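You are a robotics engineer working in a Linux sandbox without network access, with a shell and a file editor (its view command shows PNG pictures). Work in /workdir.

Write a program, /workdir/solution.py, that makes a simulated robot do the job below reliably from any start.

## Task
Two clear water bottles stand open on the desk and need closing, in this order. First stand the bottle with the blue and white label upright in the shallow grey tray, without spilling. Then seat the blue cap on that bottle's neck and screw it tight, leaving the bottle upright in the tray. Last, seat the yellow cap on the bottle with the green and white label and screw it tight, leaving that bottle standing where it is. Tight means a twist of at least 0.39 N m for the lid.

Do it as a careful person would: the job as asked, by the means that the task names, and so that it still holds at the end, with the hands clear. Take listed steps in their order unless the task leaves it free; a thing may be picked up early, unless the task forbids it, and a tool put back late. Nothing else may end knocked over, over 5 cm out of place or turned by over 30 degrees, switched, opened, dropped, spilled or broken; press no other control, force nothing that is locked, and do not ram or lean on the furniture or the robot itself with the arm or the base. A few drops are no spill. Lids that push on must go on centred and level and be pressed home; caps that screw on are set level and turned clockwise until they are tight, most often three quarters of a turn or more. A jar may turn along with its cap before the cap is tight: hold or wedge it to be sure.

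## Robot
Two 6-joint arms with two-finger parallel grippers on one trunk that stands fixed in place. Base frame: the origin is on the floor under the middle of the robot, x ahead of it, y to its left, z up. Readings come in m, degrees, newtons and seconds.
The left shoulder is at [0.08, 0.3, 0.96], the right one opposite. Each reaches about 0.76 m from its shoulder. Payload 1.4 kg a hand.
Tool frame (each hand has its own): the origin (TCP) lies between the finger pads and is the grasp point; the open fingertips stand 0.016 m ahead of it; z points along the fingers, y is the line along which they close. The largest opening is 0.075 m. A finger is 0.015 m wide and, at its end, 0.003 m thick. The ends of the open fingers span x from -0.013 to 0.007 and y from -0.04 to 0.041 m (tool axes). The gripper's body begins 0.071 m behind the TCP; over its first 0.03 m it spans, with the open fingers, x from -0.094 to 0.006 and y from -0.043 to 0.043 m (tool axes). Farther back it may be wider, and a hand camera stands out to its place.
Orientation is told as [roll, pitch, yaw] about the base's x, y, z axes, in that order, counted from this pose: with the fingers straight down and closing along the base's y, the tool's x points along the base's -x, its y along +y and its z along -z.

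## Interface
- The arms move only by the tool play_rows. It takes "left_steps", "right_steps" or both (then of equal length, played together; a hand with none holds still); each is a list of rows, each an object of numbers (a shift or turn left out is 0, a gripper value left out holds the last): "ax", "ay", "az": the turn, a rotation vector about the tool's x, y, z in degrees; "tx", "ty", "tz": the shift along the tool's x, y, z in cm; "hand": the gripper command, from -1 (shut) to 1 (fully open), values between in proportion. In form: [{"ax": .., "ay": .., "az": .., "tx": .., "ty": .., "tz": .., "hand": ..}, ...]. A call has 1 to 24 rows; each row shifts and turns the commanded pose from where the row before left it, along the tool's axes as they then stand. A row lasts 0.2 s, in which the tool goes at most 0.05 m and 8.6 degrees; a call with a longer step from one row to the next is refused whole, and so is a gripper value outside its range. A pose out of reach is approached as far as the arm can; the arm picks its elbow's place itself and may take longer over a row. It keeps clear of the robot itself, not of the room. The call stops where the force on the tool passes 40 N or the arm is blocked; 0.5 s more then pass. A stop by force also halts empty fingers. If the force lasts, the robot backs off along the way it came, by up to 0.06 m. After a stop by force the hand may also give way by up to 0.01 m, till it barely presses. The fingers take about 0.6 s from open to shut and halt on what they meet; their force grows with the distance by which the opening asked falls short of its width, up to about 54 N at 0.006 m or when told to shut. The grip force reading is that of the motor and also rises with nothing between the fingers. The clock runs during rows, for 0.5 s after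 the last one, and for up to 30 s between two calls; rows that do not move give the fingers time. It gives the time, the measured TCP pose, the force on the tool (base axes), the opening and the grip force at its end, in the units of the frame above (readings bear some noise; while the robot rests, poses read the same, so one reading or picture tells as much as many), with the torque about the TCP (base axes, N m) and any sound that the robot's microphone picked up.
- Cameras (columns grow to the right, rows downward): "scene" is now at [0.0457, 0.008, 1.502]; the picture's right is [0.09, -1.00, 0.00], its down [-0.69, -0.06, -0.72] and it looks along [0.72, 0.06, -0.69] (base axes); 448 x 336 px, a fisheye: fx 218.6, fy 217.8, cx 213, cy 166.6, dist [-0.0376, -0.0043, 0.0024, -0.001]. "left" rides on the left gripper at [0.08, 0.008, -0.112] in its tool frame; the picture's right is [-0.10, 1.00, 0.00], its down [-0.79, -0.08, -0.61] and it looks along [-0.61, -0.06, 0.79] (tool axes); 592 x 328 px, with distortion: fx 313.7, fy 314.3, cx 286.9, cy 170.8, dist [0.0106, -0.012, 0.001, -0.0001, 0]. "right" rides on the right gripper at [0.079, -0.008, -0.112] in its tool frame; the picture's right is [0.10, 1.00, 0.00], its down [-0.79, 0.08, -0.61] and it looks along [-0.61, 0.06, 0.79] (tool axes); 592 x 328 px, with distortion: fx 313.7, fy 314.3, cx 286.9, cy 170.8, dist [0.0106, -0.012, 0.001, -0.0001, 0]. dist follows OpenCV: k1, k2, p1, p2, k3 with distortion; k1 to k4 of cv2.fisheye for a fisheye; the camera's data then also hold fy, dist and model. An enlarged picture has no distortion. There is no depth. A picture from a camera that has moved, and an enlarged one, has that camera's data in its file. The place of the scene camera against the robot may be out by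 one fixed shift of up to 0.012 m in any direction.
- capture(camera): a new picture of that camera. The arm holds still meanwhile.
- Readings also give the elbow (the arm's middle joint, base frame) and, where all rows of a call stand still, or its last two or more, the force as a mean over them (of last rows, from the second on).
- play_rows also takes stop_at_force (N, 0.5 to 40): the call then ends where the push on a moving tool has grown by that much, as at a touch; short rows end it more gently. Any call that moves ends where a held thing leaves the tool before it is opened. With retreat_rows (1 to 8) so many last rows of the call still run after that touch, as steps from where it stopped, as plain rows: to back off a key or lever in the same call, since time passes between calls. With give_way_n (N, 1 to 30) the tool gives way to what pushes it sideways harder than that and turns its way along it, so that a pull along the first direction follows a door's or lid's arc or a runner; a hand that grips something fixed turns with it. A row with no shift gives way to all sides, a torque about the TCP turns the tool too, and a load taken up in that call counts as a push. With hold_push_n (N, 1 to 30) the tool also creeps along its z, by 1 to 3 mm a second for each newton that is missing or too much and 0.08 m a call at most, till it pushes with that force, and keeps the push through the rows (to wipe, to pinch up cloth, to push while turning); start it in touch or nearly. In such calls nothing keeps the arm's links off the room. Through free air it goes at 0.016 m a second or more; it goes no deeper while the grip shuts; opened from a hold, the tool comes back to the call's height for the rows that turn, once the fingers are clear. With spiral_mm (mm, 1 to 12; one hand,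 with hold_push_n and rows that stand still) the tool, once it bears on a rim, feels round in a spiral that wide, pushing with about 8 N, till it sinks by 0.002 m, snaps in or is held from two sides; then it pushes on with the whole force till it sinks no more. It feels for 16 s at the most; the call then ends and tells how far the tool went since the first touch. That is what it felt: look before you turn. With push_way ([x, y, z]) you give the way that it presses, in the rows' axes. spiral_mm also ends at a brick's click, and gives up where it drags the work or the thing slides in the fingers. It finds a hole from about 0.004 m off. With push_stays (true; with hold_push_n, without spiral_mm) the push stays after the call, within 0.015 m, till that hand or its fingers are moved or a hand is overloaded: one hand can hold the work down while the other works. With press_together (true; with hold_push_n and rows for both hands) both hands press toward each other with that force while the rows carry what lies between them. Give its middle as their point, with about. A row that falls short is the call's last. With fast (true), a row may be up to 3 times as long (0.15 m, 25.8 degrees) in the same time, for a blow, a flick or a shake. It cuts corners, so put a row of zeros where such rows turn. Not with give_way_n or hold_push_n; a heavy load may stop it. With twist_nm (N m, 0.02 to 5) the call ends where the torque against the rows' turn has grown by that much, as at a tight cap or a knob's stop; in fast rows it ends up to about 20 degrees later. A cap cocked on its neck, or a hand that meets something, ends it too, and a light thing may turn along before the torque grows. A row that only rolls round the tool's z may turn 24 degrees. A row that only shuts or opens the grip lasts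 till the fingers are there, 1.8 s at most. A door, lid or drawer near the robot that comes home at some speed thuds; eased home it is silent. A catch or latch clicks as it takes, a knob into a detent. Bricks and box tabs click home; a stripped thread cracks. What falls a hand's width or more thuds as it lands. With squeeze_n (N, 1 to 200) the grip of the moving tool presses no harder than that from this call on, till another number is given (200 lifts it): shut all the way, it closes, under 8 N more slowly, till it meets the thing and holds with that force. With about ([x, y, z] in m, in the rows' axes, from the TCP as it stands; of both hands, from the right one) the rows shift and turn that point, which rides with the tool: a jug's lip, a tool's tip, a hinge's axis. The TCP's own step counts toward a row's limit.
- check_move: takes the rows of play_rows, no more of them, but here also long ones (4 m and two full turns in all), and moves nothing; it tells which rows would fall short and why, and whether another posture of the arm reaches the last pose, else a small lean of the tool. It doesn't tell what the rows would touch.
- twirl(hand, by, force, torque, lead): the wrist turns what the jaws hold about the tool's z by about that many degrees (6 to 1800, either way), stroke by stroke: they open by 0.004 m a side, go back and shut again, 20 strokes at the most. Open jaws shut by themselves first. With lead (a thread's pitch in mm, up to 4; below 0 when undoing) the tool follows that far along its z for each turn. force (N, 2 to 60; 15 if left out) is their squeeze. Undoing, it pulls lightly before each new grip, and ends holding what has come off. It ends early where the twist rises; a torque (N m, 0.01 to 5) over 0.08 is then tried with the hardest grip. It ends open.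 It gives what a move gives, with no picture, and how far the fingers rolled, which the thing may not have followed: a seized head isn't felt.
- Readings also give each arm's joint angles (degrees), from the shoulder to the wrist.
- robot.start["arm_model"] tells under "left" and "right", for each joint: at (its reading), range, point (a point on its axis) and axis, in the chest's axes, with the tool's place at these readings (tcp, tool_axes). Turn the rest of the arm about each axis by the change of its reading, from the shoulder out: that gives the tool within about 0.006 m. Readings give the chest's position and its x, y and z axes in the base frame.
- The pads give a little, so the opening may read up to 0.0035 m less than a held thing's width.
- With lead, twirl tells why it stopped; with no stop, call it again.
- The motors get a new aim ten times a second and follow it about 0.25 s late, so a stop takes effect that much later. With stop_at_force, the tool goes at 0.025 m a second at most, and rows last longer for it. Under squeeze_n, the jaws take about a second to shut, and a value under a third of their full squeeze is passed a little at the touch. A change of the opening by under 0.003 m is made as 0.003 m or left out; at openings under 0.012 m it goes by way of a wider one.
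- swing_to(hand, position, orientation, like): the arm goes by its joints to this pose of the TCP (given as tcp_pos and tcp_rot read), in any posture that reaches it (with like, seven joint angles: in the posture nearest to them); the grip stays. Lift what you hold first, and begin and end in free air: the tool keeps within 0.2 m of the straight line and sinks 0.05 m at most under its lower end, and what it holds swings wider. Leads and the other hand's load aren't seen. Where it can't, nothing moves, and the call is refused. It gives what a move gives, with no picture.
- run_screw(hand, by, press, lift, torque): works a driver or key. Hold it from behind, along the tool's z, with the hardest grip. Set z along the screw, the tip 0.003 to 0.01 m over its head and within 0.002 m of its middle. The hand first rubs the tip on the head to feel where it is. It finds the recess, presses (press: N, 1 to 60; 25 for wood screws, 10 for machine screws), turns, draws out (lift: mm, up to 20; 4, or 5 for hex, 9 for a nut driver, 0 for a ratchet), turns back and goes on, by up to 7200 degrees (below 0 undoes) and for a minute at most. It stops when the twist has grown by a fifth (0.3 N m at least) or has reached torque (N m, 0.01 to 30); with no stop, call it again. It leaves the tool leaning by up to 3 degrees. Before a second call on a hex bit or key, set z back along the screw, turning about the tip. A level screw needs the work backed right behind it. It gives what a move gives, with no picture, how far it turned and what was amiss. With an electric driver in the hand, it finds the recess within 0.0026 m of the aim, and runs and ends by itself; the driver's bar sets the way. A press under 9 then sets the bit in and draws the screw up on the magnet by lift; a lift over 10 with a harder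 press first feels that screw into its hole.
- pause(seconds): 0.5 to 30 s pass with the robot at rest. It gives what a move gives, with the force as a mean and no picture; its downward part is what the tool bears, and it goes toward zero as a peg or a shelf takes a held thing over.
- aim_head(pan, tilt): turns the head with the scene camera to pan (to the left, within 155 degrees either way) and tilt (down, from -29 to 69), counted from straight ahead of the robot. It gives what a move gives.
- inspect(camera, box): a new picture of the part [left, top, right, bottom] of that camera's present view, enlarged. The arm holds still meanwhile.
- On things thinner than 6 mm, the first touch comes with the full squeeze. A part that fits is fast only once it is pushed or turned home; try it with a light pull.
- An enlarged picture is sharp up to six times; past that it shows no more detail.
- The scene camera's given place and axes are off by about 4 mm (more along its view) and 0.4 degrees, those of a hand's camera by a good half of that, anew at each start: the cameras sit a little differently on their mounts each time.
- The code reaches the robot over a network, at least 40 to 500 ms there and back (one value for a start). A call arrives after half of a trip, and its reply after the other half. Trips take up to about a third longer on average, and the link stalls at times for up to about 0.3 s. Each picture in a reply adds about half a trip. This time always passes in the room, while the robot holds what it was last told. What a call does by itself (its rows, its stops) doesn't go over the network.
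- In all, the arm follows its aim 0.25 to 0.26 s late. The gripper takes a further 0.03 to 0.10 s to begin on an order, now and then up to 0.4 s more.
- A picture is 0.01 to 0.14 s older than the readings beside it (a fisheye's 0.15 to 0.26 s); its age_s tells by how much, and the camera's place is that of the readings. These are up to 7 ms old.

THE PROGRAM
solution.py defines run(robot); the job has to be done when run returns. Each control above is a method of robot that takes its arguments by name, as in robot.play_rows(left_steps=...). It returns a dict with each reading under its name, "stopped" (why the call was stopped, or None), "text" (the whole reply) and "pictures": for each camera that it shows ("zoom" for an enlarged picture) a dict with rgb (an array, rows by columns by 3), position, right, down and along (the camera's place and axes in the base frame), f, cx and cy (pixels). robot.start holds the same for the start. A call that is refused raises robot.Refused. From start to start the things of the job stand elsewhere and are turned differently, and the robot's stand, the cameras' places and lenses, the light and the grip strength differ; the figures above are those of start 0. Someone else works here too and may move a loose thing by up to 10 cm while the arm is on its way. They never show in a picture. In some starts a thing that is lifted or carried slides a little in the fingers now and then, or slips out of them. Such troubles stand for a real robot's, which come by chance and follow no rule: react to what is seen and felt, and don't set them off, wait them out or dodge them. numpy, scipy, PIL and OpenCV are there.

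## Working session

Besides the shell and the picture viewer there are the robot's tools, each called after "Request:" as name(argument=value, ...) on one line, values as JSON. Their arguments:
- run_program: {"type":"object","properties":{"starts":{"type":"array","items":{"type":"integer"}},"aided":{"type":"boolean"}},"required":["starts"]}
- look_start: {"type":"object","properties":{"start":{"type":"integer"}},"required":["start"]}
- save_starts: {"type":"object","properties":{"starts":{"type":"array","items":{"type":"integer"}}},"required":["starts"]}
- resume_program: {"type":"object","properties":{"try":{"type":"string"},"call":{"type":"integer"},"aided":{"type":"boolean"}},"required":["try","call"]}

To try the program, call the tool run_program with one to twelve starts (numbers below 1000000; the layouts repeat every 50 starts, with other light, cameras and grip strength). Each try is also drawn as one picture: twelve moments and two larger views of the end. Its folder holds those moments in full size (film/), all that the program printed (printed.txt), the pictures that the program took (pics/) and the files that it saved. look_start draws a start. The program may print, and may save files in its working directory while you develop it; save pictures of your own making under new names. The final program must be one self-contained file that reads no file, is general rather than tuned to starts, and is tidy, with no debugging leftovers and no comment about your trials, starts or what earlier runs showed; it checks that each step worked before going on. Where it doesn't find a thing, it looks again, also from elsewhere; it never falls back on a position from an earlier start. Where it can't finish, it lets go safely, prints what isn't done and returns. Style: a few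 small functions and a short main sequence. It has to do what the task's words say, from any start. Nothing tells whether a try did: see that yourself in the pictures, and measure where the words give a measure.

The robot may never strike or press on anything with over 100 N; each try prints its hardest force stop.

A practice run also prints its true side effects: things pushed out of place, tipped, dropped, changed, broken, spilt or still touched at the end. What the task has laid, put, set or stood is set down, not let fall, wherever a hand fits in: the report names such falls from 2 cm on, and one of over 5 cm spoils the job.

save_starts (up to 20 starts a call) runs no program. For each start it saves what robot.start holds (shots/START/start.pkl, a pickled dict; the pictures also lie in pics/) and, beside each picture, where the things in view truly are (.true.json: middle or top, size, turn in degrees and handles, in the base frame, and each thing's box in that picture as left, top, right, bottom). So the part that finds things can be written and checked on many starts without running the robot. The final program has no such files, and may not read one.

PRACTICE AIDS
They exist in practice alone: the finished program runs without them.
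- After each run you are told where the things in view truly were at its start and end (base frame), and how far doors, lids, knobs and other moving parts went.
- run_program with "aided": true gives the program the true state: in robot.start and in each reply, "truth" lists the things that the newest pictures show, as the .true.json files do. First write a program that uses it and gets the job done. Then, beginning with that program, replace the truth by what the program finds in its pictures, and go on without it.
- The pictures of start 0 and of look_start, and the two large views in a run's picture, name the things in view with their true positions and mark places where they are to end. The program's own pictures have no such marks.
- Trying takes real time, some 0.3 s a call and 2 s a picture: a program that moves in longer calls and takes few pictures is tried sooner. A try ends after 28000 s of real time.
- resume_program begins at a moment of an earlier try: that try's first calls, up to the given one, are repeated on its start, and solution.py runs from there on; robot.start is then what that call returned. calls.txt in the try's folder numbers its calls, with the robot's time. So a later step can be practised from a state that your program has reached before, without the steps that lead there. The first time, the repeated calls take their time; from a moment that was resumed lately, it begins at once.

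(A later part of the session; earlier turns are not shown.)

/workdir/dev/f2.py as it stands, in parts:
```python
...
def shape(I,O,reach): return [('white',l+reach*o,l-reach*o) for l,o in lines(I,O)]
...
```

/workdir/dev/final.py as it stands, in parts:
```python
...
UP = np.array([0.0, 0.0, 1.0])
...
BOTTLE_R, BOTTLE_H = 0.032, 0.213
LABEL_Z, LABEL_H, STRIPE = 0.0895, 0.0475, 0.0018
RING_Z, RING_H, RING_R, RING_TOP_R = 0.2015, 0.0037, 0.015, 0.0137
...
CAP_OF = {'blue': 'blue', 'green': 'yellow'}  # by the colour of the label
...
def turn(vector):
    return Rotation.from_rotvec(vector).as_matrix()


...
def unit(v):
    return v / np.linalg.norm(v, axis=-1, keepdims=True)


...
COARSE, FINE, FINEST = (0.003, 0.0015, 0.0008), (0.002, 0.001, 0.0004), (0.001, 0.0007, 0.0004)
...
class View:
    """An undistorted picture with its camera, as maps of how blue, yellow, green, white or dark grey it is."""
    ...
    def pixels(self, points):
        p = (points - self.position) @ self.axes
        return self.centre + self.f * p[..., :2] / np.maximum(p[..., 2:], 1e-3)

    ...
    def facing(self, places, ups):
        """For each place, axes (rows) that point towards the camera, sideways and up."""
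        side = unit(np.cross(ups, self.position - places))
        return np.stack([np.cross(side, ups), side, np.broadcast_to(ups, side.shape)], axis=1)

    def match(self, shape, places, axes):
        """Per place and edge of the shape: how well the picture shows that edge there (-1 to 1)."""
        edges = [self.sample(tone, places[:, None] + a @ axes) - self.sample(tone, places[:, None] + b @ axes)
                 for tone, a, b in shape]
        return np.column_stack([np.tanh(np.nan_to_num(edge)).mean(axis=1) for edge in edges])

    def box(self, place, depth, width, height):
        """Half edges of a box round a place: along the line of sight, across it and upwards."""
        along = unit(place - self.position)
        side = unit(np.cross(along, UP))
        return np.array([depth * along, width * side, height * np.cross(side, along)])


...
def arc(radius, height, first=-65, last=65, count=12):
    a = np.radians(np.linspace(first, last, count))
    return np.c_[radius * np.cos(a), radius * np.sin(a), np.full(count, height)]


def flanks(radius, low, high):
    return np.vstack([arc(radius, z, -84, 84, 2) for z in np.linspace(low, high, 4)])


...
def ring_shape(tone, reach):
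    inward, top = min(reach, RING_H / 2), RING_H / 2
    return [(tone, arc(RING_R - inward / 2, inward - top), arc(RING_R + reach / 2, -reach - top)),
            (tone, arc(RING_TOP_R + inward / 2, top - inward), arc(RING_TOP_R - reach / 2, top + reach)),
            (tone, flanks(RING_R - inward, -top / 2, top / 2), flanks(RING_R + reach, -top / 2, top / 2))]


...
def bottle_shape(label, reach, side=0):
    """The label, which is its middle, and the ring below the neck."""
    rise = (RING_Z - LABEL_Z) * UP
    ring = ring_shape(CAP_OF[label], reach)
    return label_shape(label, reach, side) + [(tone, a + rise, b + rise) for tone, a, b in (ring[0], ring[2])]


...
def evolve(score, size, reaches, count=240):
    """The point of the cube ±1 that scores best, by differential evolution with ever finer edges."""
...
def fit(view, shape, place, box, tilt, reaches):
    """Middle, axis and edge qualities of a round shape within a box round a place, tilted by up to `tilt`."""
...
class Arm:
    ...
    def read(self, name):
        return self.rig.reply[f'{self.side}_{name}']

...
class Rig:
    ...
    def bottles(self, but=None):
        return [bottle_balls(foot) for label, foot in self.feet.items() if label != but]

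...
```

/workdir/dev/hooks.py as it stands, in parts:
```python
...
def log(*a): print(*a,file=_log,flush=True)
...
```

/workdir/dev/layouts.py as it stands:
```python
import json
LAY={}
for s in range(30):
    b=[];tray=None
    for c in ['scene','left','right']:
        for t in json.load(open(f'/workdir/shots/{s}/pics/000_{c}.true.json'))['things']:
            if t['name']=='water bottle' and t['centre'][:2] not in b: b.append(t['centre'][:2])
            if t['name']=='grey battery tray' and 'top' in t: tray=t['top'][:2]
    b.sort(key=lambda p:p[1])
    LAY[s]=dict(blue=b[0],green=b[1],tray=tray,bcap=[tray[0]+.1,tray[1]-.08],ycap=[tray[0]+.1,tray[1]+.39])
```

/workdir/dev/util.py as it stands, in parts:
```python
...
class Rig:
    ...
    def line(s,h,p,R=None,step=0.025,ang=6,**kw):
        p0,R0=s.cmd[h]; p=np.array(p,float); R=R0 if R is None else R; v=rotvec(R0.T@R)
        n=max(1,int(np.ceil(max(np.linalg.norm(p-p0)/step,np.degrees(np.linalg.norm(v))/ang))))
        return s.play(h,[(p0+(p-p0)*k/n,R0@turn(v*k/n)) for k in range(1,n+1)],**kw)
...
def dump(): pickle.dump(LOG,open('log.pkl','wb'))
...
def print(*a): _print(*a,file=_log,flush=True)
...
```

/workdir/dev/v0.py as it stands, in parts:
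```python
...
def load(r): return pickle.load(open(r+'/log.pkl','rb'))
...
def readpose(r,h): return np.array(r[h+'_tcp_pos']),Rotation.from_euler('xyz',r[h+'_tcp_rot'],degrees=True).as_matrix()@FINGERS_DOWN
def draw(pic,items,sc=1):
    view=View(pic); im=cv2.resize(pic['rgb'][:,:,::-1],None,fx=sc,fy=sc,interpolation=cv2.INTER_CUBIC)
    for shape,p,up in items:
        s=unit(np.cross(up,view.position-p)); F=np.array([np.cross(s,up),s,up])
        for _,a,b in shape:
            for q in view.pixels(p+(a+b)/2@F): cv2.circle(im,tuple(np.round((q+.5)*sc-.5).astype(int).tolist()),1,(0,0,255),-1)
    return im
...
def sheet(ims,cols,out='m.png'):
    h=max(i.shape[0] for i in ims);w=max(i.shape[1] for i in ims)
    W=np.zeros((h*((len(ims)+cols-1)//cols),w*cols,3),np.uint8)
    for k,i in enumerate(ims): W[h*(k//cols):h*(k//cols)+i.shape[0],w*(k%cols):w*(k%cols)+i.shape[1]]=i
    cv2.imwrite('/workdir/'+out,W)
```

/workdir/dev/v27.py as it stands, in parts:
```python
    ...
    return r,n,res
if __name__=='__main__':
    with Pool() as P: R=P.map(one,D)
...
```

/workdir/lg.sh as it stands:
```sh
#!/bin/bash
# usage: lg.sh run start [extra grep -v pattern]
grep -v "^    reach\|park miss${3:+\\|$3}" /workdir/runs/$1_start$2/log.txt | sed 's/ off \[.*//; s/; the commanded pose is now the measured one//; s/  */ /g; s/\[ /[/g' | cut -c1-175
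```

```bash
cd /workdir && cat dev/v0.py | head -60; cat dev/q1.py; cat lay.py | head -30
```

```text
import pickle,glob,sys,time
from functools import partial
from scipy.optimize import minimize
sys.path.insert(0,'/workdir/dev')
for f in sorted(glob.glob('/workdir/src/[a-z]_*.py')): exec(open(f).read())
np.set_printoptions(precision=4,suppress=True,linewidth=200)
def load(r): return pickle.load(open(r+'/log.pkl','rb'))
def tagged(L,t): return [e for e in L if e['tag']==t]
def truefoot(e,k): return np.r_[sorted([t['centre'][:2] for t in e['truth'] if t['name']=='water bottle'],key=lambda p:p[1])[k],DESK]
def near(e,name,p): return min([t for t in e['truth'] if t['name']==name and 'centre' in t],key=lambda t:np.linalg.norm(np.array(t['centre'])-p))
def readpose(r,h): return np.array(r[h+'_tcp_pos']),Rotation.from_euler('xyz',r[h+'_tcp_rot'],degrees=True).as_matrix()@FINGERS_DOWN
def draw(pic,items,sc=1):
    view=View(pic); im=cv2.resize(pic['rgb'][:,:,::-1],None,fx=sc,fy=sc,interpolation=cv2.INTER_CUBIC)
    for shape,p,up in items:
        s=unit(np.cross(up,view.position-p)); F=np.array([np.cross(s,up),s,up])
        for _,a,b in shape:
            for q in view.pixels(p+(a+b)/2@F): cv2.circle(im,tuple(np.round((q+.5)*sc-.5).astype(int).tolist()),1,(0,0,255),-1)
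    return im
def crop(im,c,w,h):
    im=cv2.copyMakeBorder(im,h,h,w,w,0); x,y=np.clip(np.round(c).astype(int),0,[im.shape[1]-2*w,im.shape[0]-2*h]); return im[y+h//2:y+h//2+h,x+w//2:x+w//2+w]
def sheet(ims,cols,out='m.png'):
    h=max(i.shape[0] for i in ims);w=max(i.shape[1] for i in ims)
    W=np.zeros((h*((len(ims)+cols-1)//cols),w*cols,3),np.uint8)
    for k,i in enumerate(ims): W[h*(k//cols):h*(k//cols)+i.shape[0],w*(k%cols):w*(k%cols)+i.shape[1]]=i
    cv2.imwrite('/workdir/'+out,W)
exec(open('/workdir/dev/v0.py').read()); exec(open('/workdir/dev/layouts.py').read())
def log(*a): OUT.append(' '.join(str(x) for x in a))
def mm(v): return np.round(1000*np.asarray(v,float)).astype(int)
class A:
    def __init__(s,rig,side): s.rig,s.side=rig,side; s.joints=PARK*([1]*6 if side=='left' else [-1,1,1,1,-1,-1])
    def read(s,n): return .075
    def park(s): pass
def take_cap(arm,tone,centre,plan): log('TAKE',arm.side[0],round(plan[0],3),round(plan[1]-bearing(arm.side,centre)),plan[2])
def put_cap(arm,tone,spot,lean): arm.rig.caps[tone]=spot
for s,l in LAY.items():
    OUT=[]; g=Rig.__new__(Rig); g.arms={k:A(g,k) for k in BASE}; P=lambda k,z=0:np.r_[l[k],DESK+z]
    g.feet={'blue':P('blue'),'green':P('green')}; g.caps={'blue':P('bcap',CAP_H/2),'yellow':P('ycap',CAP_H/2)}
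    try: arm,h,hold,way=plan_carry(g,P('tray')); OUT[-1]=OUT[-1][11:].split(' [')[0]
    except Trouble as t: log(t)
    g.feet['blue']=P('tray')
    for label,side in(('blue','right'),('green','left')):
        d=g.arms[side]
        try: st,h,hold=plan_closing(d,label); OUT[-1]=OUT[-1][11:]
        except Trouble as t: log(t)
        fetch_cap(d,CAP_OF[label],None)
    print(s,' | '.join(OUT))
import json,pickle,glob,numpy as np
for s in range(30):
    T={}
    seen=[]
    for c in ['scene','left','right']:
        for t in json.load(open(f'shots/{s}/pics/000_{c}.true.json'))['things']:
            if 'centre' in t:
                k=(t['name'],tuple(t['centre']))
                if k not in seen:
                    seen.append(k); T.setdefault(t['name'],[]).append(t)
    d=pickle.load(open(f'shots/{s}/start.pkl','rb'))
    print(s,d['head pan, tilt'],d['chest position'], d['left_tcp_pos'],d['pictures']['scene']['rgb'].shape,d['pictures']['left']['rgb'].shape)
    for n in T:
        if n in('water bottle','lid','grey battery tray') or s<1 or n not in ('green practice board','steel board holder','soldering iron','soldering iron rest','top desk drawer'):
            for t in T[n]: print('    ',n,t['centre'],t.get('size'),t.get('yaw'),t.get('foot_top_z'))
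```

```bash
cd /workdir && ./lg.sh 041 110 "stops so far" | grep -n -v "reach\|route\|park miss" | cut -c1-230 | head -120
```

```text
1:mount [-4.3 -1.5 2.8] [0.49]
2:mount [2.5 1. -0.6] [0.5]
5: find blue [535. 22.1 849.5] [0.1 0.1] [0.24 0.44 0.36 0.73 0.48]
6: find cap blue [540.3 -187.1 766.2] [0.64 0.87 0.72]
7: find green [415.9 79.9 849.5] [-0.2 -0. ] [0.3 0.3 0.27 0.58 0.31]
8: find cap yellow [538.1 283.9 766.2] [0.6 0.69 0.57]
9: find tray 0 [439.6 -106.9 760. ] [1. 0. 0.] [0.93 0.9 0.88 0.94]
10: placed [95.4 129. 0. ]
11:carry plan 0.0467 right 45.0 (75, 0.1) [0. -0. 0.]
13: see bottle [20] [-6.5 -5.3 -5.7] [0.7 0.1] [0.44 0.62 0.54 0.17 0.22] tool [-8.7 5.3 95.6]
14: see bottle [22] [0.5 2. 1.5] [-0. -0.4] [0.38 0.55 0.47 0.13 0.25] tool [-6. 0.5 58.1]
15: width 0.0628 miss [-0.1 0.2 1. ]
16: slide -1.0 0.55 miss [0.9 0.1 2.5] 0.0628
17: slide -1.0 0.58 miss [1.5 1.2 2.7] 0.0628
18: slide -1.0 0.59 miss [1.4 0.2 2.9] 0.0628
19: slide -1.0 0.59 miss [1.1 -0.2 2.1] 0.0628
20: slide -0.5 0.61 miss [1.2 -0.5 0.1] 0.0628
21: slide -1.0 0.6 miss [1.6 0.5 0.1] 0.0628
22: over: tray [1.1 -0. 0. ] [0.16 0.86 0.88 0.38] bottle [0.5 3.7 2.1] [-1.2 -0.4] [0.11 0.2 0.48 0.68 0.47]
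23: over: tray [1.4 0.2 0. ] [0.25 0.87 0.87 0.38] bottle [-0.6 3.8 1.3] [0.2 -0.2] [0.09 0.19 0.47 0.74 0.46]
25: find blue [441.4 -109. 849.5] [0.5 -0. ] [0.15 0.36 0.36 0.72 0.39]
26: find cap blue [540. -187.3 766.2] [0.63 0.88 0.64]
27: find green [415.9 79.9 849.5] [-0.2 -0. ] [0.31 0.3 0.28 0.58 0.32]
28: find cap yellow [538.1 283.9 766.2] [0.6 0.7 0.57]
29: find tray 0 [439.8 -107.1 760. ] [1. -0.007 0. ] [0.19 0.9 0.88 0.63]
30: placed [1.6 -1.8 0. ]
31: find blue [441.4 -109. 849.5] [0.5 0. ] [0.15 0.34 0.36 0.71 0.4 ]
32: find cap blue [540.4 -187.4 766.2] [0.55 0.84 0.68]
33: find green [415.9 79.9 849.5] [-0.2 -0. ] [0.31 0.3 0.28 0.58 0.32]
34: find cap yellow [538.1 283.9 766.2] [0.6 0.7 0.57]
35:close plan 0.0411 10 25 (90, 0.13)
36:pick plan right 0.0283 80 35
38: see cap [72] [-12. -2.8 -0.7] [1.8 0.2] [0.59 0.78 0.48] tool [4.2 9.6 72.2]
39: see cap [74] [-0.5 0.1 0.2] [-0.2 -0.7] [0.61 0.8 0.53] tool [0.9 1.2 36.9]
40: touch [0.7 0.8 -0.7] [-0.7 -0.8 -6.3]
41: see cap at hand [83] [-0.4 0. 0.2] [-0.1 -0.2] [0.53 0.69 0.13] tool [1.2 1.3 11.5]
44: see bottle [91] [3.4 -13.7 6.2] [-8.9 5.4] [0.33 0.14 0.09 0.25 0.26] tool [-24. -13.1 105.9]
45: see bottle [93] [3.8 -2.4 5.8] [-3.6 2.9] [0.11 0.17 0.05 0.17 0.07] tool [4.1 -0.1 61.6]
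47: put [-0.2 -10.5 -1.2]
50:TROUBLE the blue bottle is not where it was
51: find blue [441.5 -109. 849.5] [0.5 -0. ] [0.14 0.37 0.36 0.72 0.39]
52: find cap blue [538.1 -198. 766.2] [0.74 0.89 0.69]
53: find green [415.9 79.9 849.5] [-0.2 -0. ] [0.31 0.3 0.28 0.58 0.32]
54: find cap yellow [538.1 283.9 766.2] [0.6 0.7 0.57]
55:close plan 0.0411 10 25 (90, 0.13)
56:pick plan right 0.0325 75 35
58: see cap [125] [-10.8 -3.5 -0.7] [1.3 -0. ] [0.59 0.8 0.48] tool [5.4 7.9 70.5]
59: see cap [127] [-0.3 1. 0.4] [0.2 -0.5] [0.65 0.83 0.53] tool [1.2 0.6 38.1]
60: touch [1. 0.4 -1.4] [-1. -0.4 -5.6]
61: see cap at hand [136] [0. -0.3 -0.7] [-0.4 -0.2] [0.59 0.71 0.16] tool [1.3 0.9 11.6]
64: see bottle [144] [12.1 -15.6 13.8] [-6.3 2.8] [0.23 0.44 0.07 0.18 0.05] tool [-32.7 -8.6 112.7]
66: put [-1.8 -10.9 -1.5]
69:TROUBLE the left arm fell short
71:TROUBLE the left arm fell short
73:TROUBLE the left arm fell short
74:TROUBLE the blue bottle is not where it was
75: find blue [441.5 -109. 849.5] [0.4 -0. ] [0.11 0.34 0.33 0.71 0.4 ]
76: find cap blue [535.8 -209.4 766.2] [0.72 0.88 0.69]
77: find green [415.9 79.9 849.5] [-0.2 -0. ] [0.27 0.26 0.24 0.5 0.32]
78: find cap yellow [538.1 283.9 766.2] [0.6 0.69 0.58]
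79:close plan 0.0411 10 25 (90, 0.13)
80:pick plan right 0.0359 30 35
82: see cap [176] [-10.9 -2.3 -1.5] [0.4 -0.9] [0.73 0.83 0.48] tool [11.3 4.3 66.8]
83: see cap [178] [0.3 1. -0.4] [-0.5 0.5] [0.76 0.8 0.53] tool [0.3 0.5 38. ]
84: touch [-1.3 0.2 -1.1] [1.3 -0.2 -5.9]
85: see cap at hand [186] [-0.1 -0.1 -0.2] [-0.1 0.2] [0.75 0.65 0.46] tool [0. -1.1 12.4]
88: see bottle [193] [4. -14.6 7. ] [-8.9 5. ] [0.32 0.14 0.08 0.25 0.24] tool [-21.6 -12.1 108.3]
89: see bottle [197] [1.6 -1.8 3.8] [-3.6 3.2] [0.1 0.17 0.08 0.16 0.07] tool [7.7 -0.5 59.3]
91: put [-9.3 -6.5 -1.2]
94:TROUBLE the blue bottle is not where it was
95: find blue [441.5 -109. 849.5] [0.4 -0. ] [0.14 0.37 0.36 0.72 0.4 ]
96: find cap blue [526.3 -215.4 766.2] [0.73 0.89 0.7 ]
97: find green [415.9 79.9 849.5] [-0.2 -0. ] [0.31 0.3 0.28 0.58 0.33]
98: find cap yellow [538.1 283.9 766.2] [0.6 0.69 0.58]
99:close plan 0.0411 10 25 (90, 0.13)
100:pick plan right 0.0346 30 35
102: see cap [229] [-10.5 -2.6 -1.6] [-0. -0.9] [0.73 0.82 0.46] tool [11.1 4.4 68.4]
103: see cap [232] [-0.2 1. 0.1] [0.4 0.2] [0.77 0.81 0.56] tool [1.5 -0. 37.6]
104: touch [-1.3 -0.7 -1.4] [1.3 0.7 -5.6]
105: see cap at hand [240] [0.5 -0.9 -0.7] [0.3 0.4] [0.74 0.64 0.37] tool [-0.4 -1.2 12.7]
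108: see bottle [248] [12.5 -16.6 14.6] [-8.9 3.8] [0.23 0.37 0.06 0.11 0.28] tool [-33.9 -9.4 113.3]
109: see bottle [250] [-0.6 2.7 9.5] [-1.9 -0.4] [0.55 0.21 -0.02 0.12 0.11] tool [1.7 3.6 54.1]
111: put [-9.5 -7. -1.7]
114:TROUBLE the blue bottle is not where it was
115: find blue [441.5 -109. 849.5] [0.4 0. ] [0.14 0.36 0.36 0.72 0.4 ]
116: find cap blue [517. -222. 766.2] [0.74 0.89 0.7 ]
117: find green [415.9 79.9 849.5] [-0.2 -0. ] [0.31 0.3 0.28 0.58 0.32]
118: find cap yellow [538.1 283.9 766.2] [0.6 0.7 0.57]
119:close plan 0.0411 10 25 (90, 0.13)
120:pick plan right 0.0352 25 35
122: see cap [283] [-11.4 -4.4 -1.5] [-0.2 0.2] [0.75 0.81 0.47] tool [14.3 1.7 65.2]
123: see cap [285] [0.2 1.8 -0.1] [0.6 -0.4] [0.79 0.81 0.54] tool [-0.1 0.8 37.8]
124: touch [2.3 -0.3 -1.5] [-2.3 0.3 -5.5]
125: see cap at hand [290] [0.2 -0.4 -0.2] [0.5 -0. ] [0.77 0.64 0.46] tool [1.9 1.2 10.6]
128: see bottle [298] [5.8 -15.8 7.7] [-8.8 5.8] [0.28 0.12 0.04 0.27 0.29] tool [-24.8 -12.8 108.3]
130: put [-6.7 -5.8 -1.6]
133:TROUBLE the left arm fell short
135:TROUBLE the left arm fell short
137:TROUBLE the left arm fell short
138:TROUBLE the blue bottle is not where it was
139: find blue [441.5 -109. 849.5] [0.4 0. ] [0.1 0.35 0.33 0.71 0.39]
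140: find cap blue [508.8 -228.8 766.2] [0.7 0.88 0.71]
141: find green [415.9 79.9 849.5] [-0.2 -0. ] [0.26 0.25 0.24 0.51 0.31]
142: find cap yellow [538.1 283.9 766.2] [0.59 0.7 0.58]
143:close plan 0.0411 10 25 (90, 0.13)
144:pick plan right 0.037 20 35
146: see cap [332] [-10.9 -2.6 -1.6] [0.2 -0.8] [0.76 0.8 0.46] tool [10.3 1.3 66.3]
147: see cap [335] [0.3 1.5 -0.3] [-0.6 0.6] [0.8 0.8 0.54] tool [1.3 0.6 37.3]
148: touch [0.6 -0.2 -1.5] [-0.6 0.2 -5.5]
149: see cap at hand [344] [0.5 -1.5 -0.9] [0.1 -0. ] [0.78 0.69 0.55] tool [1.4 -1. 11.7]
152: see bottle [351] [8.2 -12.4 11.5] [-6. 2.7] [0.3 0.39 0.03 0.26 0.25] tool [-24.7 -9.5 109.6]
153: see bottle [355] [-2.3 1.7 8.9] [1. 0.3] [0.31 0.42 0.01 0.12 0.11] tool [2.8 0.9 53.2]
155: put [-8.3 -4.8 -1.3]
158:TROUBLE the blue bottle is not where it was
159: find blue [441.4 -109. 849.5] [0.5 0. ] [0.15 0.35 0.36 0.72 0.4 ]
160: find cap blue [499.5 -234.2 766.2] [0.64 0.87 0.73]
161: find green [415.9 79.9 849.5] [-0.2 -0. ] [0.3 0.3 0.28 0.58 0.31]
162: find cap yellow [538.1 283.9 766.2] [0.6 0.7 0.57]
163:close plan 0.0411 10 25 (90, 0.13)
164:pick plan right 0.0379 15 35
```

```bash
cd /workdir && cat dev/pick.py && python3 dev/pick.py 041_start110:91,93,144,248,250 1500
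```

```text
# usage: pick.py run:idx,idx ... -> m.png
exec(open('/workdir/dev/v0.py').read())
ims=[]; W=400
for a in sys.argv[1:]:
    if a.isdigit(): W=int(a); continue
    r,ns=a.split(':'); L=load(glob.glob('/workdir/runs/'+r)[0])
    for n in ns.split(','):
        e=[e for e in L if e['n']==int(n)][0]; im=e['pic']['rgb'][:,:,::-1]; im=cv2.resize(im,None,fx=W/im.shape[1],fy=W/im.shape[1],interpolation=cv2.INTER_AREA)
        cv2.putText(im,f'{r[-7:]}:{n}',(3,14),0,.45,(0,255,255),1); ims.append(im)
sheet(ims,min(len(ims),1600//W))
```

```bash
cd /workdir && python3 dev/pick.py 041_start110:91,93,144,248,250,355 530
```

```text
(no output)
```

View /workdir/m.png

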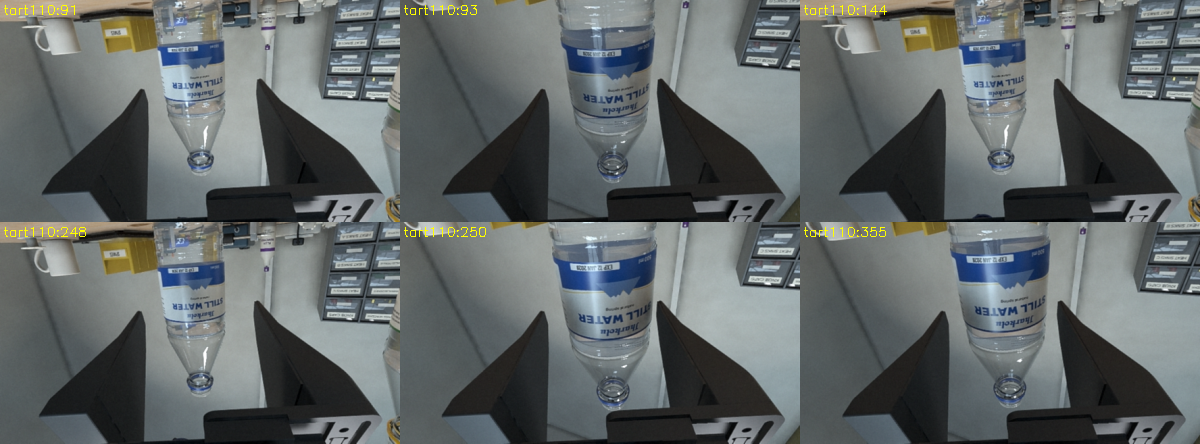

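```bash
cd /workdir && cat dev/hooks.py; ls dev | tr '\n' ' '; ls runs | tr '\n' ' ' | cut -c1-3000; du -sh runs
```

```text
# ================= practice logging (not part of the program)
import pickle,sys,traceback
_log=open('log.txt','w'); LOG=[]; TAG=['']; LAST={}
np.set_printoptions(precision=4,suppress=True,linewidth=220)
def log(*a): print(*a,file=_log,flush=True)
def mm(v): return np.round(1000*np.asarray(v,float),1)
class Spy:
    def __init__(s,robot): s._r=robot; s.start=robot.start; s.Refused=robot.Refused; s.n=0; LAST['reply']=robot.start; LAST['spy']=s
    def __getattr__(s,name):
        f=getattr(s._r,name)
        def call(**k):
            r=f(**k); s.n+=1; LAST['clock']=r.get('clock',LAST.get('clock'))
            if 'left_tcp_pos' in r: LAST['reply']=r
            if r.get('pictures'):
                fr=sys._getframe(1); names=[]
                while fr and len(names)<4: names.append(fr.f_code.co_name); fr=fr.f_back
                LAST['truth']=r.get('truth')
                for key,pic in r['pictures'].items():
                    LOG.append(dict(tag=TAG[0] or '/'.join(n for n in names[::-1] if n not in('look','<listcomp>','run','_run')),n=s.n,cam=k.get('camera'),pic=pic,truth=r.get('truth'),read={a:b for a,b in LAST['reply'].items() if a not in('pictures','truth','text')}))
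            else:
                extra=[l for l in r.get('text','').split('\n') if not l.startswith(('clock','left_','right_','chest','head')) and 'joints allow' not in l]
                if extra: log(f'  [{s.n}]',name,' | '.join(extra)[:330])
            return r
        return call
def true(name,p):
    ts=[t for t in (LAST.get('truth') or []) if t['name']==name and 'centre' in t]
    return min(ts,key=lambda t:np.linalg.norm(np.array(t['centre'])-p)) if ts else dict(centre=[np.nan]*3,tilt=-1,yaw=0,foot_top_z=[0,0])
def wrap(f):
    def g(robot):
        AIDED[0]=bool(robot.start.get('truth'))
        try: f(Spy(robot))
        except Exception: log(traceback.format_exc()); print('CRASH',traceback.format_exc()[-90:])
        finally: log('end clock',LAST.get('clock'),'calls',LAST['spy'].n); pickle.dump(LOG,open('log.pkl','wb'))
    return g

def peek(g,tag,place,arms=(),heading=0):
    if not AIDED[0]: return
    if tag!='sweep' or not LAST.get('truth') or np.isnan(true('lid',place)['centre'][0]): TAG[0]='peek '+tag; g.look('scene',place,.06); TAG[0]=''
    b=true('water bottle',place); c=true('lid',place); bc=np.array(b['centre']); cc=np.array(c['centre']); d=cc-bc
    log(f'  PEEK {tag} [{LAST["spy"].n}] bottle',mm(bc),'tilt',b['tilt'],'yaw',b['yaw'],'| cap along/left/rise',mm([d@level(heading),d@level(heading+90),d[2]-.095]),'tilt',c['tilt'],'rel',(c['yaw']-b['yaw'])%360,*[f'| {a.side[0]} miss {mm(a.aim[0]-a.pose[0])}' for a in arms])
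def peek2(g,look=False):
    if not AIDED[0]: return
    if look: TAG[0]='peek'; g.look('scene',np.array([.48,-.08,.85]),.25); TAG[0]=''
    t=true('grey battery tray',np.zeros(3)); b=true('water bottle',np.array([.45,-.25,.86]))
    log('  PEEK bottle-tray',mm(np.array(b['centre'])-t['centre']),'tilt',b['tilt'],b['foot_top_z'])
AIDED=[False]
base.py camx.py chk_cam.py e1.py e2.py e3.py e4.py e5.py e6.py ed.py embed.py f1.py f2.py final.py hooks.py kin.py layouts.py mont.py p1.py p2.py p3.py p4.py p5.py p6.py pick.py q1.py q2.py q3.py s1.py s10.py s11.py s2.py s3.py s4.py s5.py s6.py s7.py s8.py s9.py show.py state.py strip.py survey.py t1.py t2.py t3.py util.py v0.py v1.py v10.py v11.py v12.py v13.py v14.py v15.py v16.py v17.py v18.py v19.py v2.py v20.py v21.py v22.py v23.py v24.py v25.py v26.py v27.py v28.py v29.py v3.py v4.py v5.py v6.py v7.py v8.py v9.py x1.py x2.py x20.py x3.py x4.py x5.py 002_start1 004_start0 005_start0 006_start18 007_start18 008_start18 009_start18 010_start1 010_start12 010_start25 010_start4 010_start5 010_start7 011_start10 011_start11 011_start16 011_start2 011_start20 011_start23 011_start28 011_start5 012_start1 012_start12 012_start5 012_start7 013_start1 013_start12 013_start7 014_start12 015_start1 015_start12 015_start7 016_start18 017_start1 017_start18 018_start1 019_start1 020_start1 020_start15 020_start18 021_start0 021_start18 021_start2 021_start21 021_start3 021_start5 021_start6 021_start9 022_start0 022_start2 022_start3 022_start5 023_start1 023_start15 024_start1 024_start15 025_start1 025_start18 025_start5 025_start7 026_start18 026_start4 026_start5 026_start7 027_start0 027_start12 027_start16 027_start3 027_start6 027_start8 028_start0 029_start0 030_start0 031_start0 032_start0 033_start1 033_start9 034_start1 035_start1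 035_start13 035_start50 035_start54 035_start6 035_start9 036_start10 036_start11 036_start14 036_start15 036_start17 036_start19 036_start2 036_start20 036_start21 036_start23 036_start24 036_start28 037_start105 037_start107 037_start118 037_start122 037_start125 037_start126 037_start127 037_start129 037_start2 037_start21 037_start50 037_start73 038_start107 038_start12 038_start122 038_start125 038_start154 038_start16 038_start172 038_start176 038_start177 038_start179 038_start3 038_start8 039_start16 039_start216 039_start55 039_start61 039_start63 039_start64 039_start66 039_start69 039_start70 039_start71 039_start74 039_start78 040_start53 040_start57 040_start58 040_start76 041_start100 041_start101 041_start102 041_start104 041_start106 041_start109 041_start110 041_start115 041_start117 041_start123 041_start124 041_start168 
9.7G	runs
```

```bash
cd /workdir && cat > dev/w1.py <<'EOF'
# dataset of hand-camera bottle views
exec(open('/workdir/dev/v0.py').read())
import re
D=[]
for r in sorted(glob.glob('/workdir/runs/0[34]*')):
    if int(r.split('/')[-1][:3])<35: continue
    try: L={e['n']:e for e in load(r)}; txt=open(r+'/log.txt').read()
    except Exception as x: print(r,x); continue
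    mounts=[np.array(m.split(),float)/1000 for m in re.findall(r'mount \[([^\]]*)\]',txt)[:2]]
    for m in re.finditer(r'see bottle \[(\d+)\] \[([^\]]*)\] \[([^\]]*)\] \[([^\]]*)\] tool \[([^\]]*)\] off \[([^\]]*)\] \[([^\]]*)\]',txt):
        n=int(m[1]); e=L[n]; side=e['cam']; p,ax=readpose(e['read'],side)
        d,up,q,tool,off,skew=[np.array(m[k].split(),float) for k in range(2,8)]
        sk=turn(np.radians(skew)); pic=dict(e['pic']); v=View(pic)
        mount=(v.position-p)@ax+mounts[side=='right']
        P,A=p+off/1000,ax@sk
        pos,axes=P+A@mount,A@ax.T@v.axes
        pic.update(position=pos,right=axes[:,0],down=axes[:,1],along=axes[:,2])
        middle=P+A@tool/1000
        u=np.r_[np.radians(up),0]; u[2]=np.sqrt(1-u@u)
        D.append(dict(run=r.split('/')[-1],n=n,side=side,pic=pic,place=middle-d/1000,middle=middle,up=u,q=q,far=not np.any(off),pose=(P,A),tag=e['tag']))
for d in D:
    v=View(d['pic']); d['label']=max(CAP_OF,key=lambda l:v.match(bottle_shape(l,.0015),d['middle'][None],v.facing(d['middle'][None],d['up'][None]))[0,0])
pickle.dump(D,open('/workdir/dev/bottles.pkl','wb'))
print(len(D),sum(d['far'] for d in D),sum(d['label']=='blue' for d in D))
Q=np.array([d['q'] for d in D]); print(np.percentile(Q,[1,5,25,50,95],axis=0),np.percentile(Q.mean(1),[1,5,25,50]))
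for d in sorted(D,key=lambda d:d['q'].mean())[:40]: print(d['run'],d['n'],d['side'],d['label'],d['far'],d['q'],np.degrees(d['up'][:2]).round(1),(1000*(d['middle']-d['place'])).round())
EOF
python3 dev/w1.py
```

```text
574 325 418
[[ 0.1173  0.1     0.02   -0.01    0.    ]
 [ 0.2365  0.24    0.07    0.02    0.03  ]
 [ 0.39    0.51    0.2725  0.12    0.11  ]
 [ 0.51    0.6     0.41    0.15    0.2   ]
 [ 0.69    0.72    0.81    0.75    0.6435]] [0.154  0.2153 0.336  0.39  ]
040_start58 20 right blue True [ 0.22  0.08  0.13 -0.02  0.16] [ 3.2 -0.3] [40. -6. 12.]
041_start110 93 left blue False [0.11 0.17 0.05 0.17 0.07] [-3.6  2.9] [ 4. -2.  6.]
041_start110 197 left blue False [0.1  0.17 0.08 0.16 0.07] [-3.6  3.2] [ 2. -2.  4.]
040_start57 459 right green True [0.01 0.16 0.34 0.01 0.07] [-5.7  6. ] [-39.   5. -35.]
041_start110 408 left blue False [0.11 0.17 0.08 0.14 0.1 ] [-3.6  3.9] [ 2. -3.  4.]
037_start125 89 right blue True [0.01 0.07 0.12 0.22 0.35] [ 6.5 -7.7] [-22.  -4.  11.]
037_start125 219 right blue True [0.13 0.06 0.16 0.14 0.28] [ 7.8 -7.8] [-42. -10.  17.]
040_start76 366 right green True [0.52 0.15 0.02 0.02 0.16] [-0.9 -2.8] [ 37. -30.   8.]
037_start125 349 right blue True [0.28 0.32 0.28 0.   0.  ] [-1.9 -1. ] [-32.   1.   5.]
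037_start125 414 right blue True [0.34 0.35 0.24 0.   0.  ] [1.6 0.2] [-21.  11.  -9.]
040_start58 331 right green False [0.25 0.1  0.4  0.01 0.18] [-1.7 -0.7] [5. 3. 9.]
037_start125 284 right blue True [0.34 0.38 0.23 0.   0.  ] [2.1 1.2] [-17.  14. -13.]
040_start58 43 right blue False [ 0.38  0.24  0.25 -0.01  0.1 ] [ 2.3 -4. ] [-3. -4.  1.]
040_start76 20 right blue True [0.28 0.28 0.4  0.   0.  ] [ 0.8 -2.1] [  3. -10.   5.]
037_start125 154 right blue True [0.35 0.37 0.25 0.   0.  ] [0.4 0.6] [-23.   9.  -6.]
040_start53 22 right blue False [0.39 0.31 0.27 0.   0.  ] [ 0.9 -0.1] [ 4. -5.  4.]
041_start110 144 left blue True [0.23 0.44 0.07 0.18 0.05] [-6.3  2.8] [ 12. -16.  14.]
041_start110 250 left blue False [ 0.55  0.21 -0.02  0.12  0.11] [-1.9 -0.4] [-1.  3.  9.]
041_start110 355 left blue False [0.31 0.42 0.01 0.12 0.11] [1.  0.3] [-2.  2.  9.]
037_start122 105 left blue False [0.41 0.25 0.29 0.04 0.01] [1.  1.2] [ 2. -5.  3.]
041_start110 298 left blue True [0.28 0.12 0.04 0.27 0.29] [-8.8  5.8] [  6. -16.   8.]
040_start57 26 right blue False [0.35 0.29 0.37 0.   0.  ] [ 0.2 -1. ] [3. 5. 1.]
037_start122 100 left blue False [0.44 0.2  0.32 0.04 0.02] [ 4.  -0.3] [-3. -7. -1.]
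041_start110 193 left blue True [0.32 0.14 0.08 0.25 0.24] [-8.9  5. ] [  4. -15.   7.]
041_start110 405 left blue True [0.37 0.1  0.06 0.28 0.22] [-8.9  4.2] [  4. -13.   7.]
040_start57 23 right blue False [0.36 0.31 0.38 0.   0.  ] [1.2 0.7] [11. 12. -4.]
041_start110 248 left blue True [0.23 0.37 0.06 0.11 0.28] [-8.9  3.8] [ 13. -17.  15.]
040_start58 326 right green True [ 0.21  0.08  0.46 -0.01  0.31] [4.6 4.5] [ 33. -30.  10.]
041_start110 91 left blue True [0.33 0.14 0.09 0.25 0.26] [-8.9  5.4] [  3. -14.   6.]
036_start10 100 left blue False [ 0.28  0.56  0.06 -0.02  0.2 ] [1.1 0.8] [-6.  0. -3.]
040_start53 369 right green True [0.42 0.05 0.44 0.04 0.13] [-0.7 -1.8] [ -5.  12. -21.]
036_start11 122 left blue True [0.44 0.27 0.1  0.15 0.15] [-4.7  2.7] [ -4. -11.  23.]
036_start11 127 left blue False [0.62 0.24 0.12 0.1  0.03] [ 0.4 -0.9] [-4.  4.  1.]
040_start58 36 right blue True [ 0.15  0.45  0.45 -0.01  0.07] [-2.8  0.7] [ 15. -10.  22.]
036_start10 91 left blue False [ 0.62  0.3  -0.01  0.14  0.07] [-3.2  1. ] [1. 1. 9.]
037_start122 98 left blue True [ 0.23  0.5   0.35  0.05 -0.  ] [-3.1  7.3] [  5. -18.  32.]
040_start53 371 right green False [0.39 0.31 0.42 0.   0.02] [ 2.3 -2.6] [  6. -13.  -5.]
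040_start53 373 right green False [0.37 0.29 0.48 0.01 0.02] [0.9 0. ] [ 4. -5. -3.]
040_start58 328 right blue False [0.01 0.21 0.58 0.12 0.26] [4. 1.] [12.  2. -7.]
039_start74 20 left blue True [0.36 0.4  0.45 0.   0.  ] [2.5 3.2] [-18.  12. -13.]
```

```bash
cd /workdir && cat > dev/w2.py <<'EOF'
exec(open('/workdir/dev/v0.py').read())
D=pickle.load(open('/workdir/dev/bottles.pkl','rb'))
ims=[]
for r,n in [('041_start110',91),('041_start110',93),('041_start110',144),('041_start110',250),('036_start11',122),('037_start122',98)]:
    d=[d for d in D if d['run']==r and d['n']==n][0]
    im=draw(d['pic'],[(bottle_shape(d['label'],.0008),d['middle'],d['up'])],1)
    print(im.shape); w=im.shape[1]; ims.append(im[:, w//2-260:w//2+260])
sheet(ims,3)
EOF
python3 dev/w2.py
```

```text
(328, 592, 3)
(328, 592, 3)
(328, 592, 3)
(328, 592, 3)
(328, 592, 3)
(328, 592, 3)
```

View /workdir/m.png

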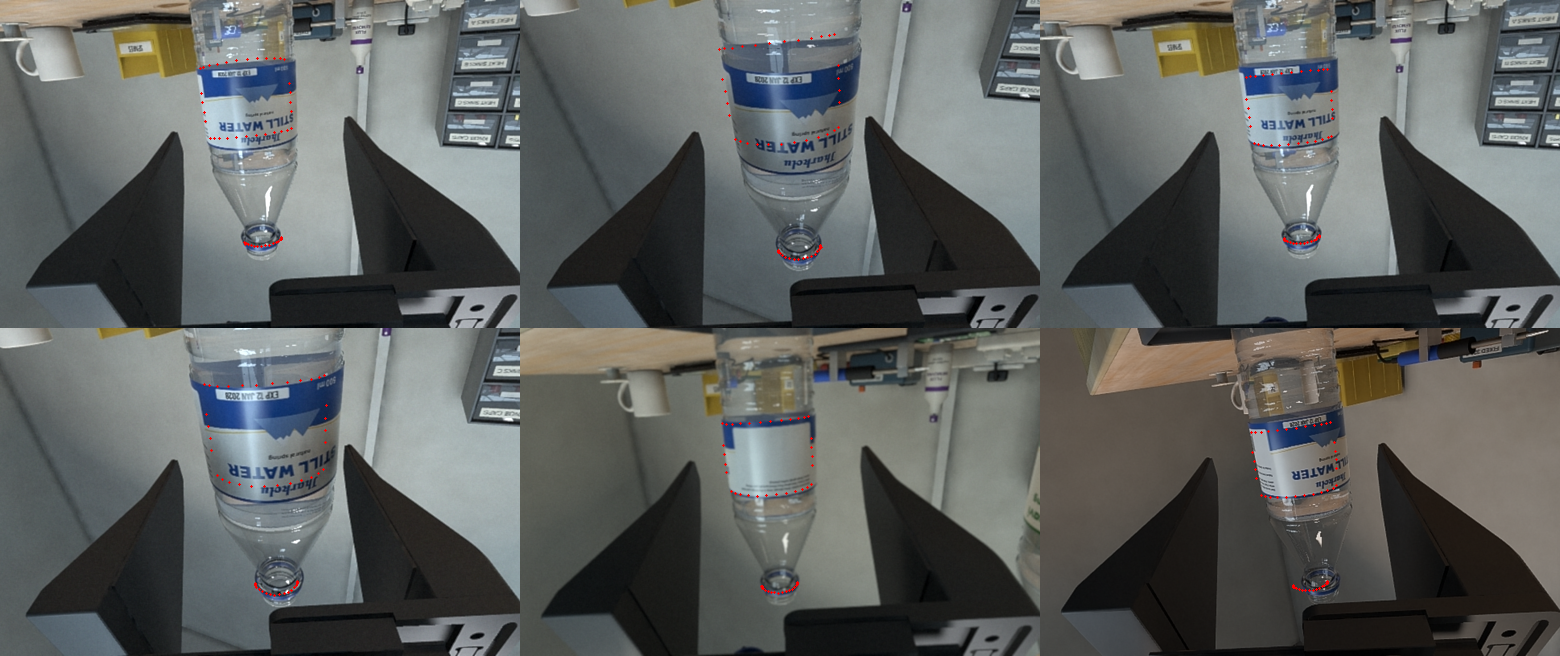

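```bash
cd /workdir && cat > dev/w3.py <<'EOF'
exec(open('/workdir/dev/v0.py').read())
D=pickle.load(open('/workdir/dev/bottles.pkl','rb'))
ims=[]
rng=np.random.default_rng(1)
for label in CAP_OF:
    G=[d for d in D if d['label']==label and not d['far'] and d['q'][:3].min()>.42]
    for k in rng.choice(len(G),8,replace=False):
        d=G[k]; v=View(d['pic'])
        m,up,q=fit(v,partial(label_shape,label),d['middle'],v.box(d['middle'],.008,.004,.004),6,COARSE)
        F=v.facing(m[None],up[None])[0]
        a=np.radians(np.linspace(-80,80,360)); z=np.linspace(.032,-.032,321)
        P=np.stack([BOTTLE_R*np.cos(a)[None]+0*z[:,None],BOTTLE_R*np.sin(a)[None]+0*z[:,None],z[:,None]+0*a],-1)
        px=v.pixels(m+P@F).astype(np.float32)
        im=cv2.remap(d['pic']['rgb'][:,:,::-1].copy(),px[...,0],px[...,1],cv2.INTER_CUBIC)
        for zz in range(-30,31,5): cv2.line(im,(0,160-zz*5),(10 if zz%10 else 20,160-zz*5),(0,0,255),1)
        ims.append(im)
sheet(ims,4)
EOF
python3 dev/w3.py
```

```text
(no output)
```

View /workdir/m.png

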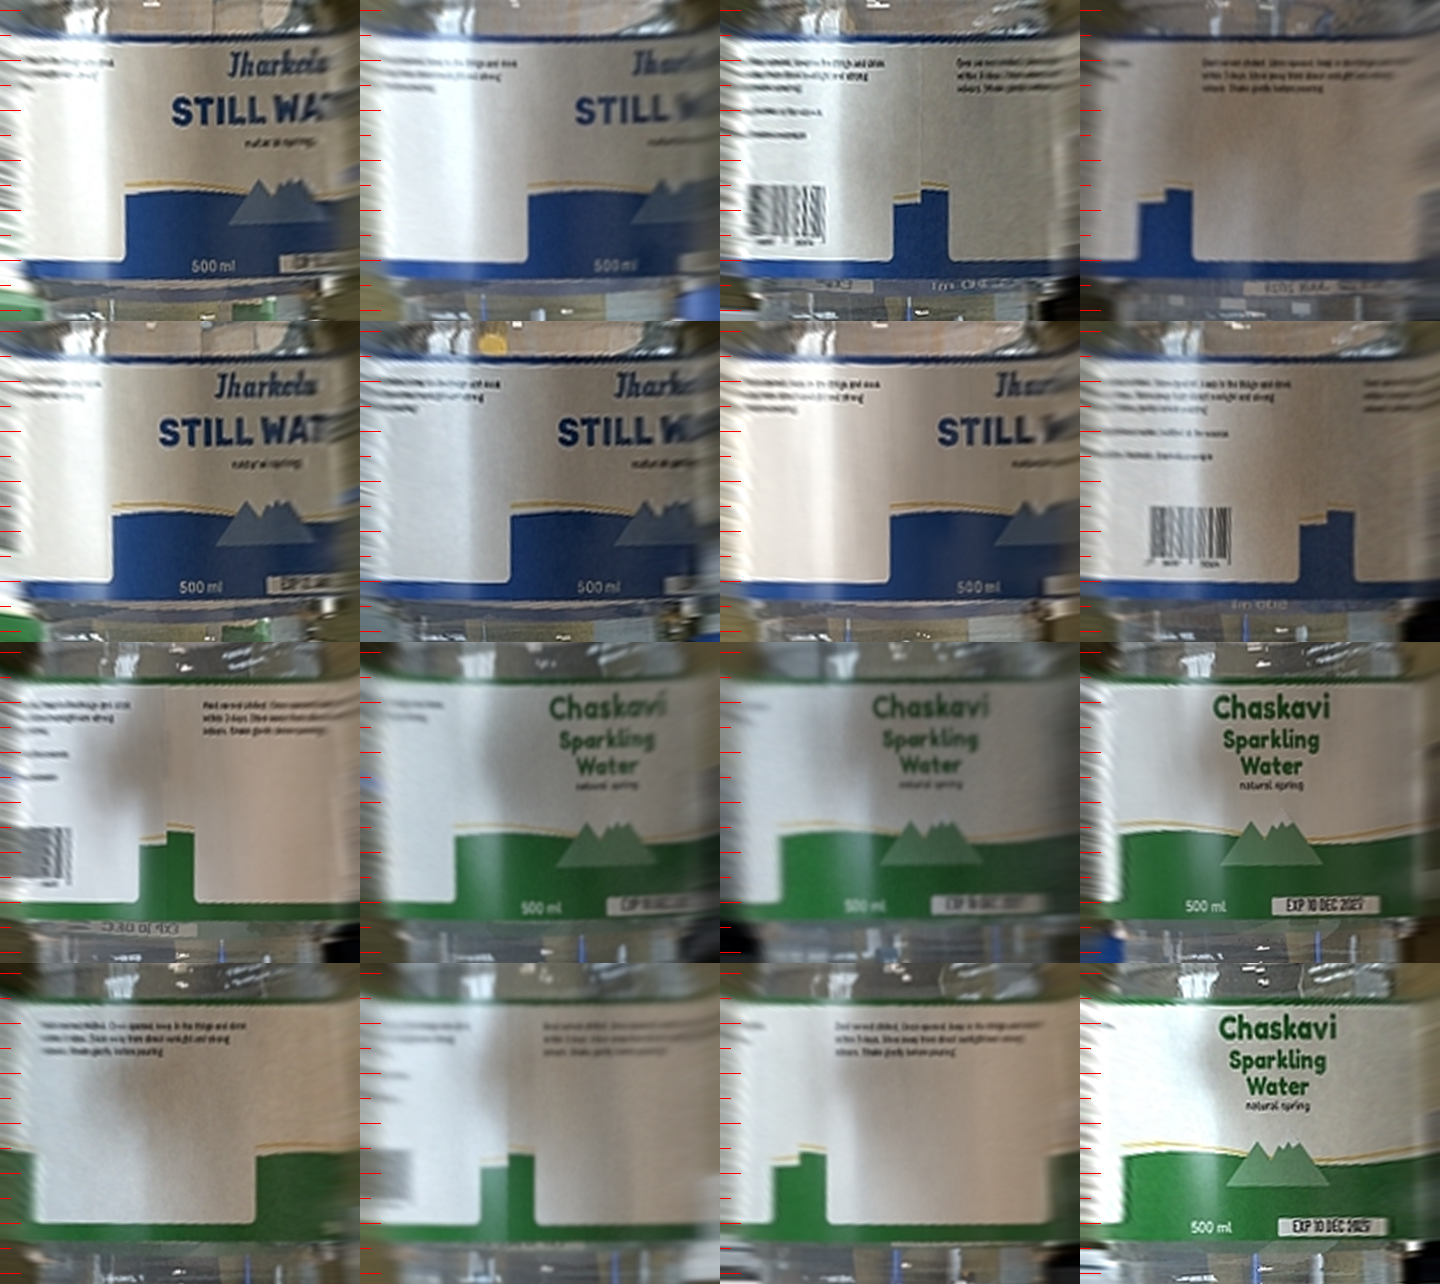

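```bash
cd /workdir && sed -i "s/pose=(P,A),tag/pose=(P,A),read=(p,ax),tag/" dev/w1.py && python3 dev/w1.py >/dev/null && cat > dev/w4.py <<'EOF'
exec(open('/workdir/dev/v0.py').read())
D=pickle.load(open('/workdir/dev/bottles.pkl','rb'))
def edges(tone,reach):
    low, high = -LABEL_H / 2, LABEL_H / 2
    stripe=high+STRIPE/2; r=ring_shape(CAP_OF[tone],reach); rise=(RING_Z-LABEL_Z)*UP
    return dict(b=(tone, arc(BOTTLE_R, low + reach), arc(BOTTLE_R, low - reach)),
      w=('white', arc(BOTTLE_R, high - reach), arc(BOTTLE_R, high + min(reach, STRIPE / 2))),
      f=('white', flanks(BOTTLE_R - reach, -0.008, 0.012), flanks(BOTTLE_R + reach, -0.008, 0.012)),
      s=(tone, arc(BOTTLE_R, stripe), arc(BOTTLE_R, high+STRIPE+reach)),
      c=(tone, flanks(BOTTLE_R - reach, low+.001, low+.013), flanks(BOTTLE_R + reach, low+.001, low+.013)),
      r=(r[0][0],r[0][1]+rise,r[0][2]+rise), q=(r[2][0],r[2][1]+rise,r[2][2]+rise))
def fit2(view,keys,tone,place,box,tilt,soft):
    shape=lambda reach:[edges(tone,reach)[k] for k in keys]
    S={r:shape(r) for r in COARSE}
    def poses(x):
        places = place + x[:, :3] @ box
        return places, view.facing(places, unit(UP + np.radians(tilt) * x[:, 3:] @ np.eye(3)[:2]))
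    best = poses(evolve(lambda x, reach: np.sqrt(np.maximum(view.match(S[reach], *poses(x))+soft,0)).mean(1), 5, COARSE)[None])
    return best[0][0], best[1][0, 2], view.match(S[COARSE[-1]], *best)[0]
pairs=[(a,b) for a,b in zip(D,D[1:]) if a['far'] and not b['far'] and a['run']==b['run'] and not a['run'].startswith('040') and b['n']-a['n']<8]
if __name__=='__main__':
  keys,soft=sys.argv[1],float(sys.argv[2]); R=[]; t=time.time()
  for a,b in pairs:
    out=[]
    for d,doubt,tilt in((a,.042,9),(b,.016,10)):
        v=View(d['pic']); m,u,q=fit2(v,keys,d['label'],d['place'],v.box(d['place'],min(doubt,.02),doubt,doubt),tilt,soft)
        out.append((m,u,q))
    R.append(out)
  pickle.dump(R,open(f'/workdir/dev/w4_{keys}_{soft}.pkl','wb')); print(keys,soft,len(R),time.time()-t)
EOF
(python3 dev/w4.py bwfrq 0.03; python3 dev/w4.py bwfsc 0.03;  python3 dev/w4.py bwfscrq 0.5 ) & (python3 dev/w4.py bwf 0.03; python3 dev/w4.py bwfsc 0.5; python3 dev/w4.py bwfc 0.5); wait
```

```text
bwf 0.03 217 127.60472631454468
bwfrq 0.03 217 182.77166962623596
bwfsc 0.5 217 162.04398918151855
bwfsc 0.03 217 154.9706370830536
bwfc 0.5 217 141.12391448020935
Still running in the background as job /tmp/bash_jobs.1000/747584a2762a (pid 9773).
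```

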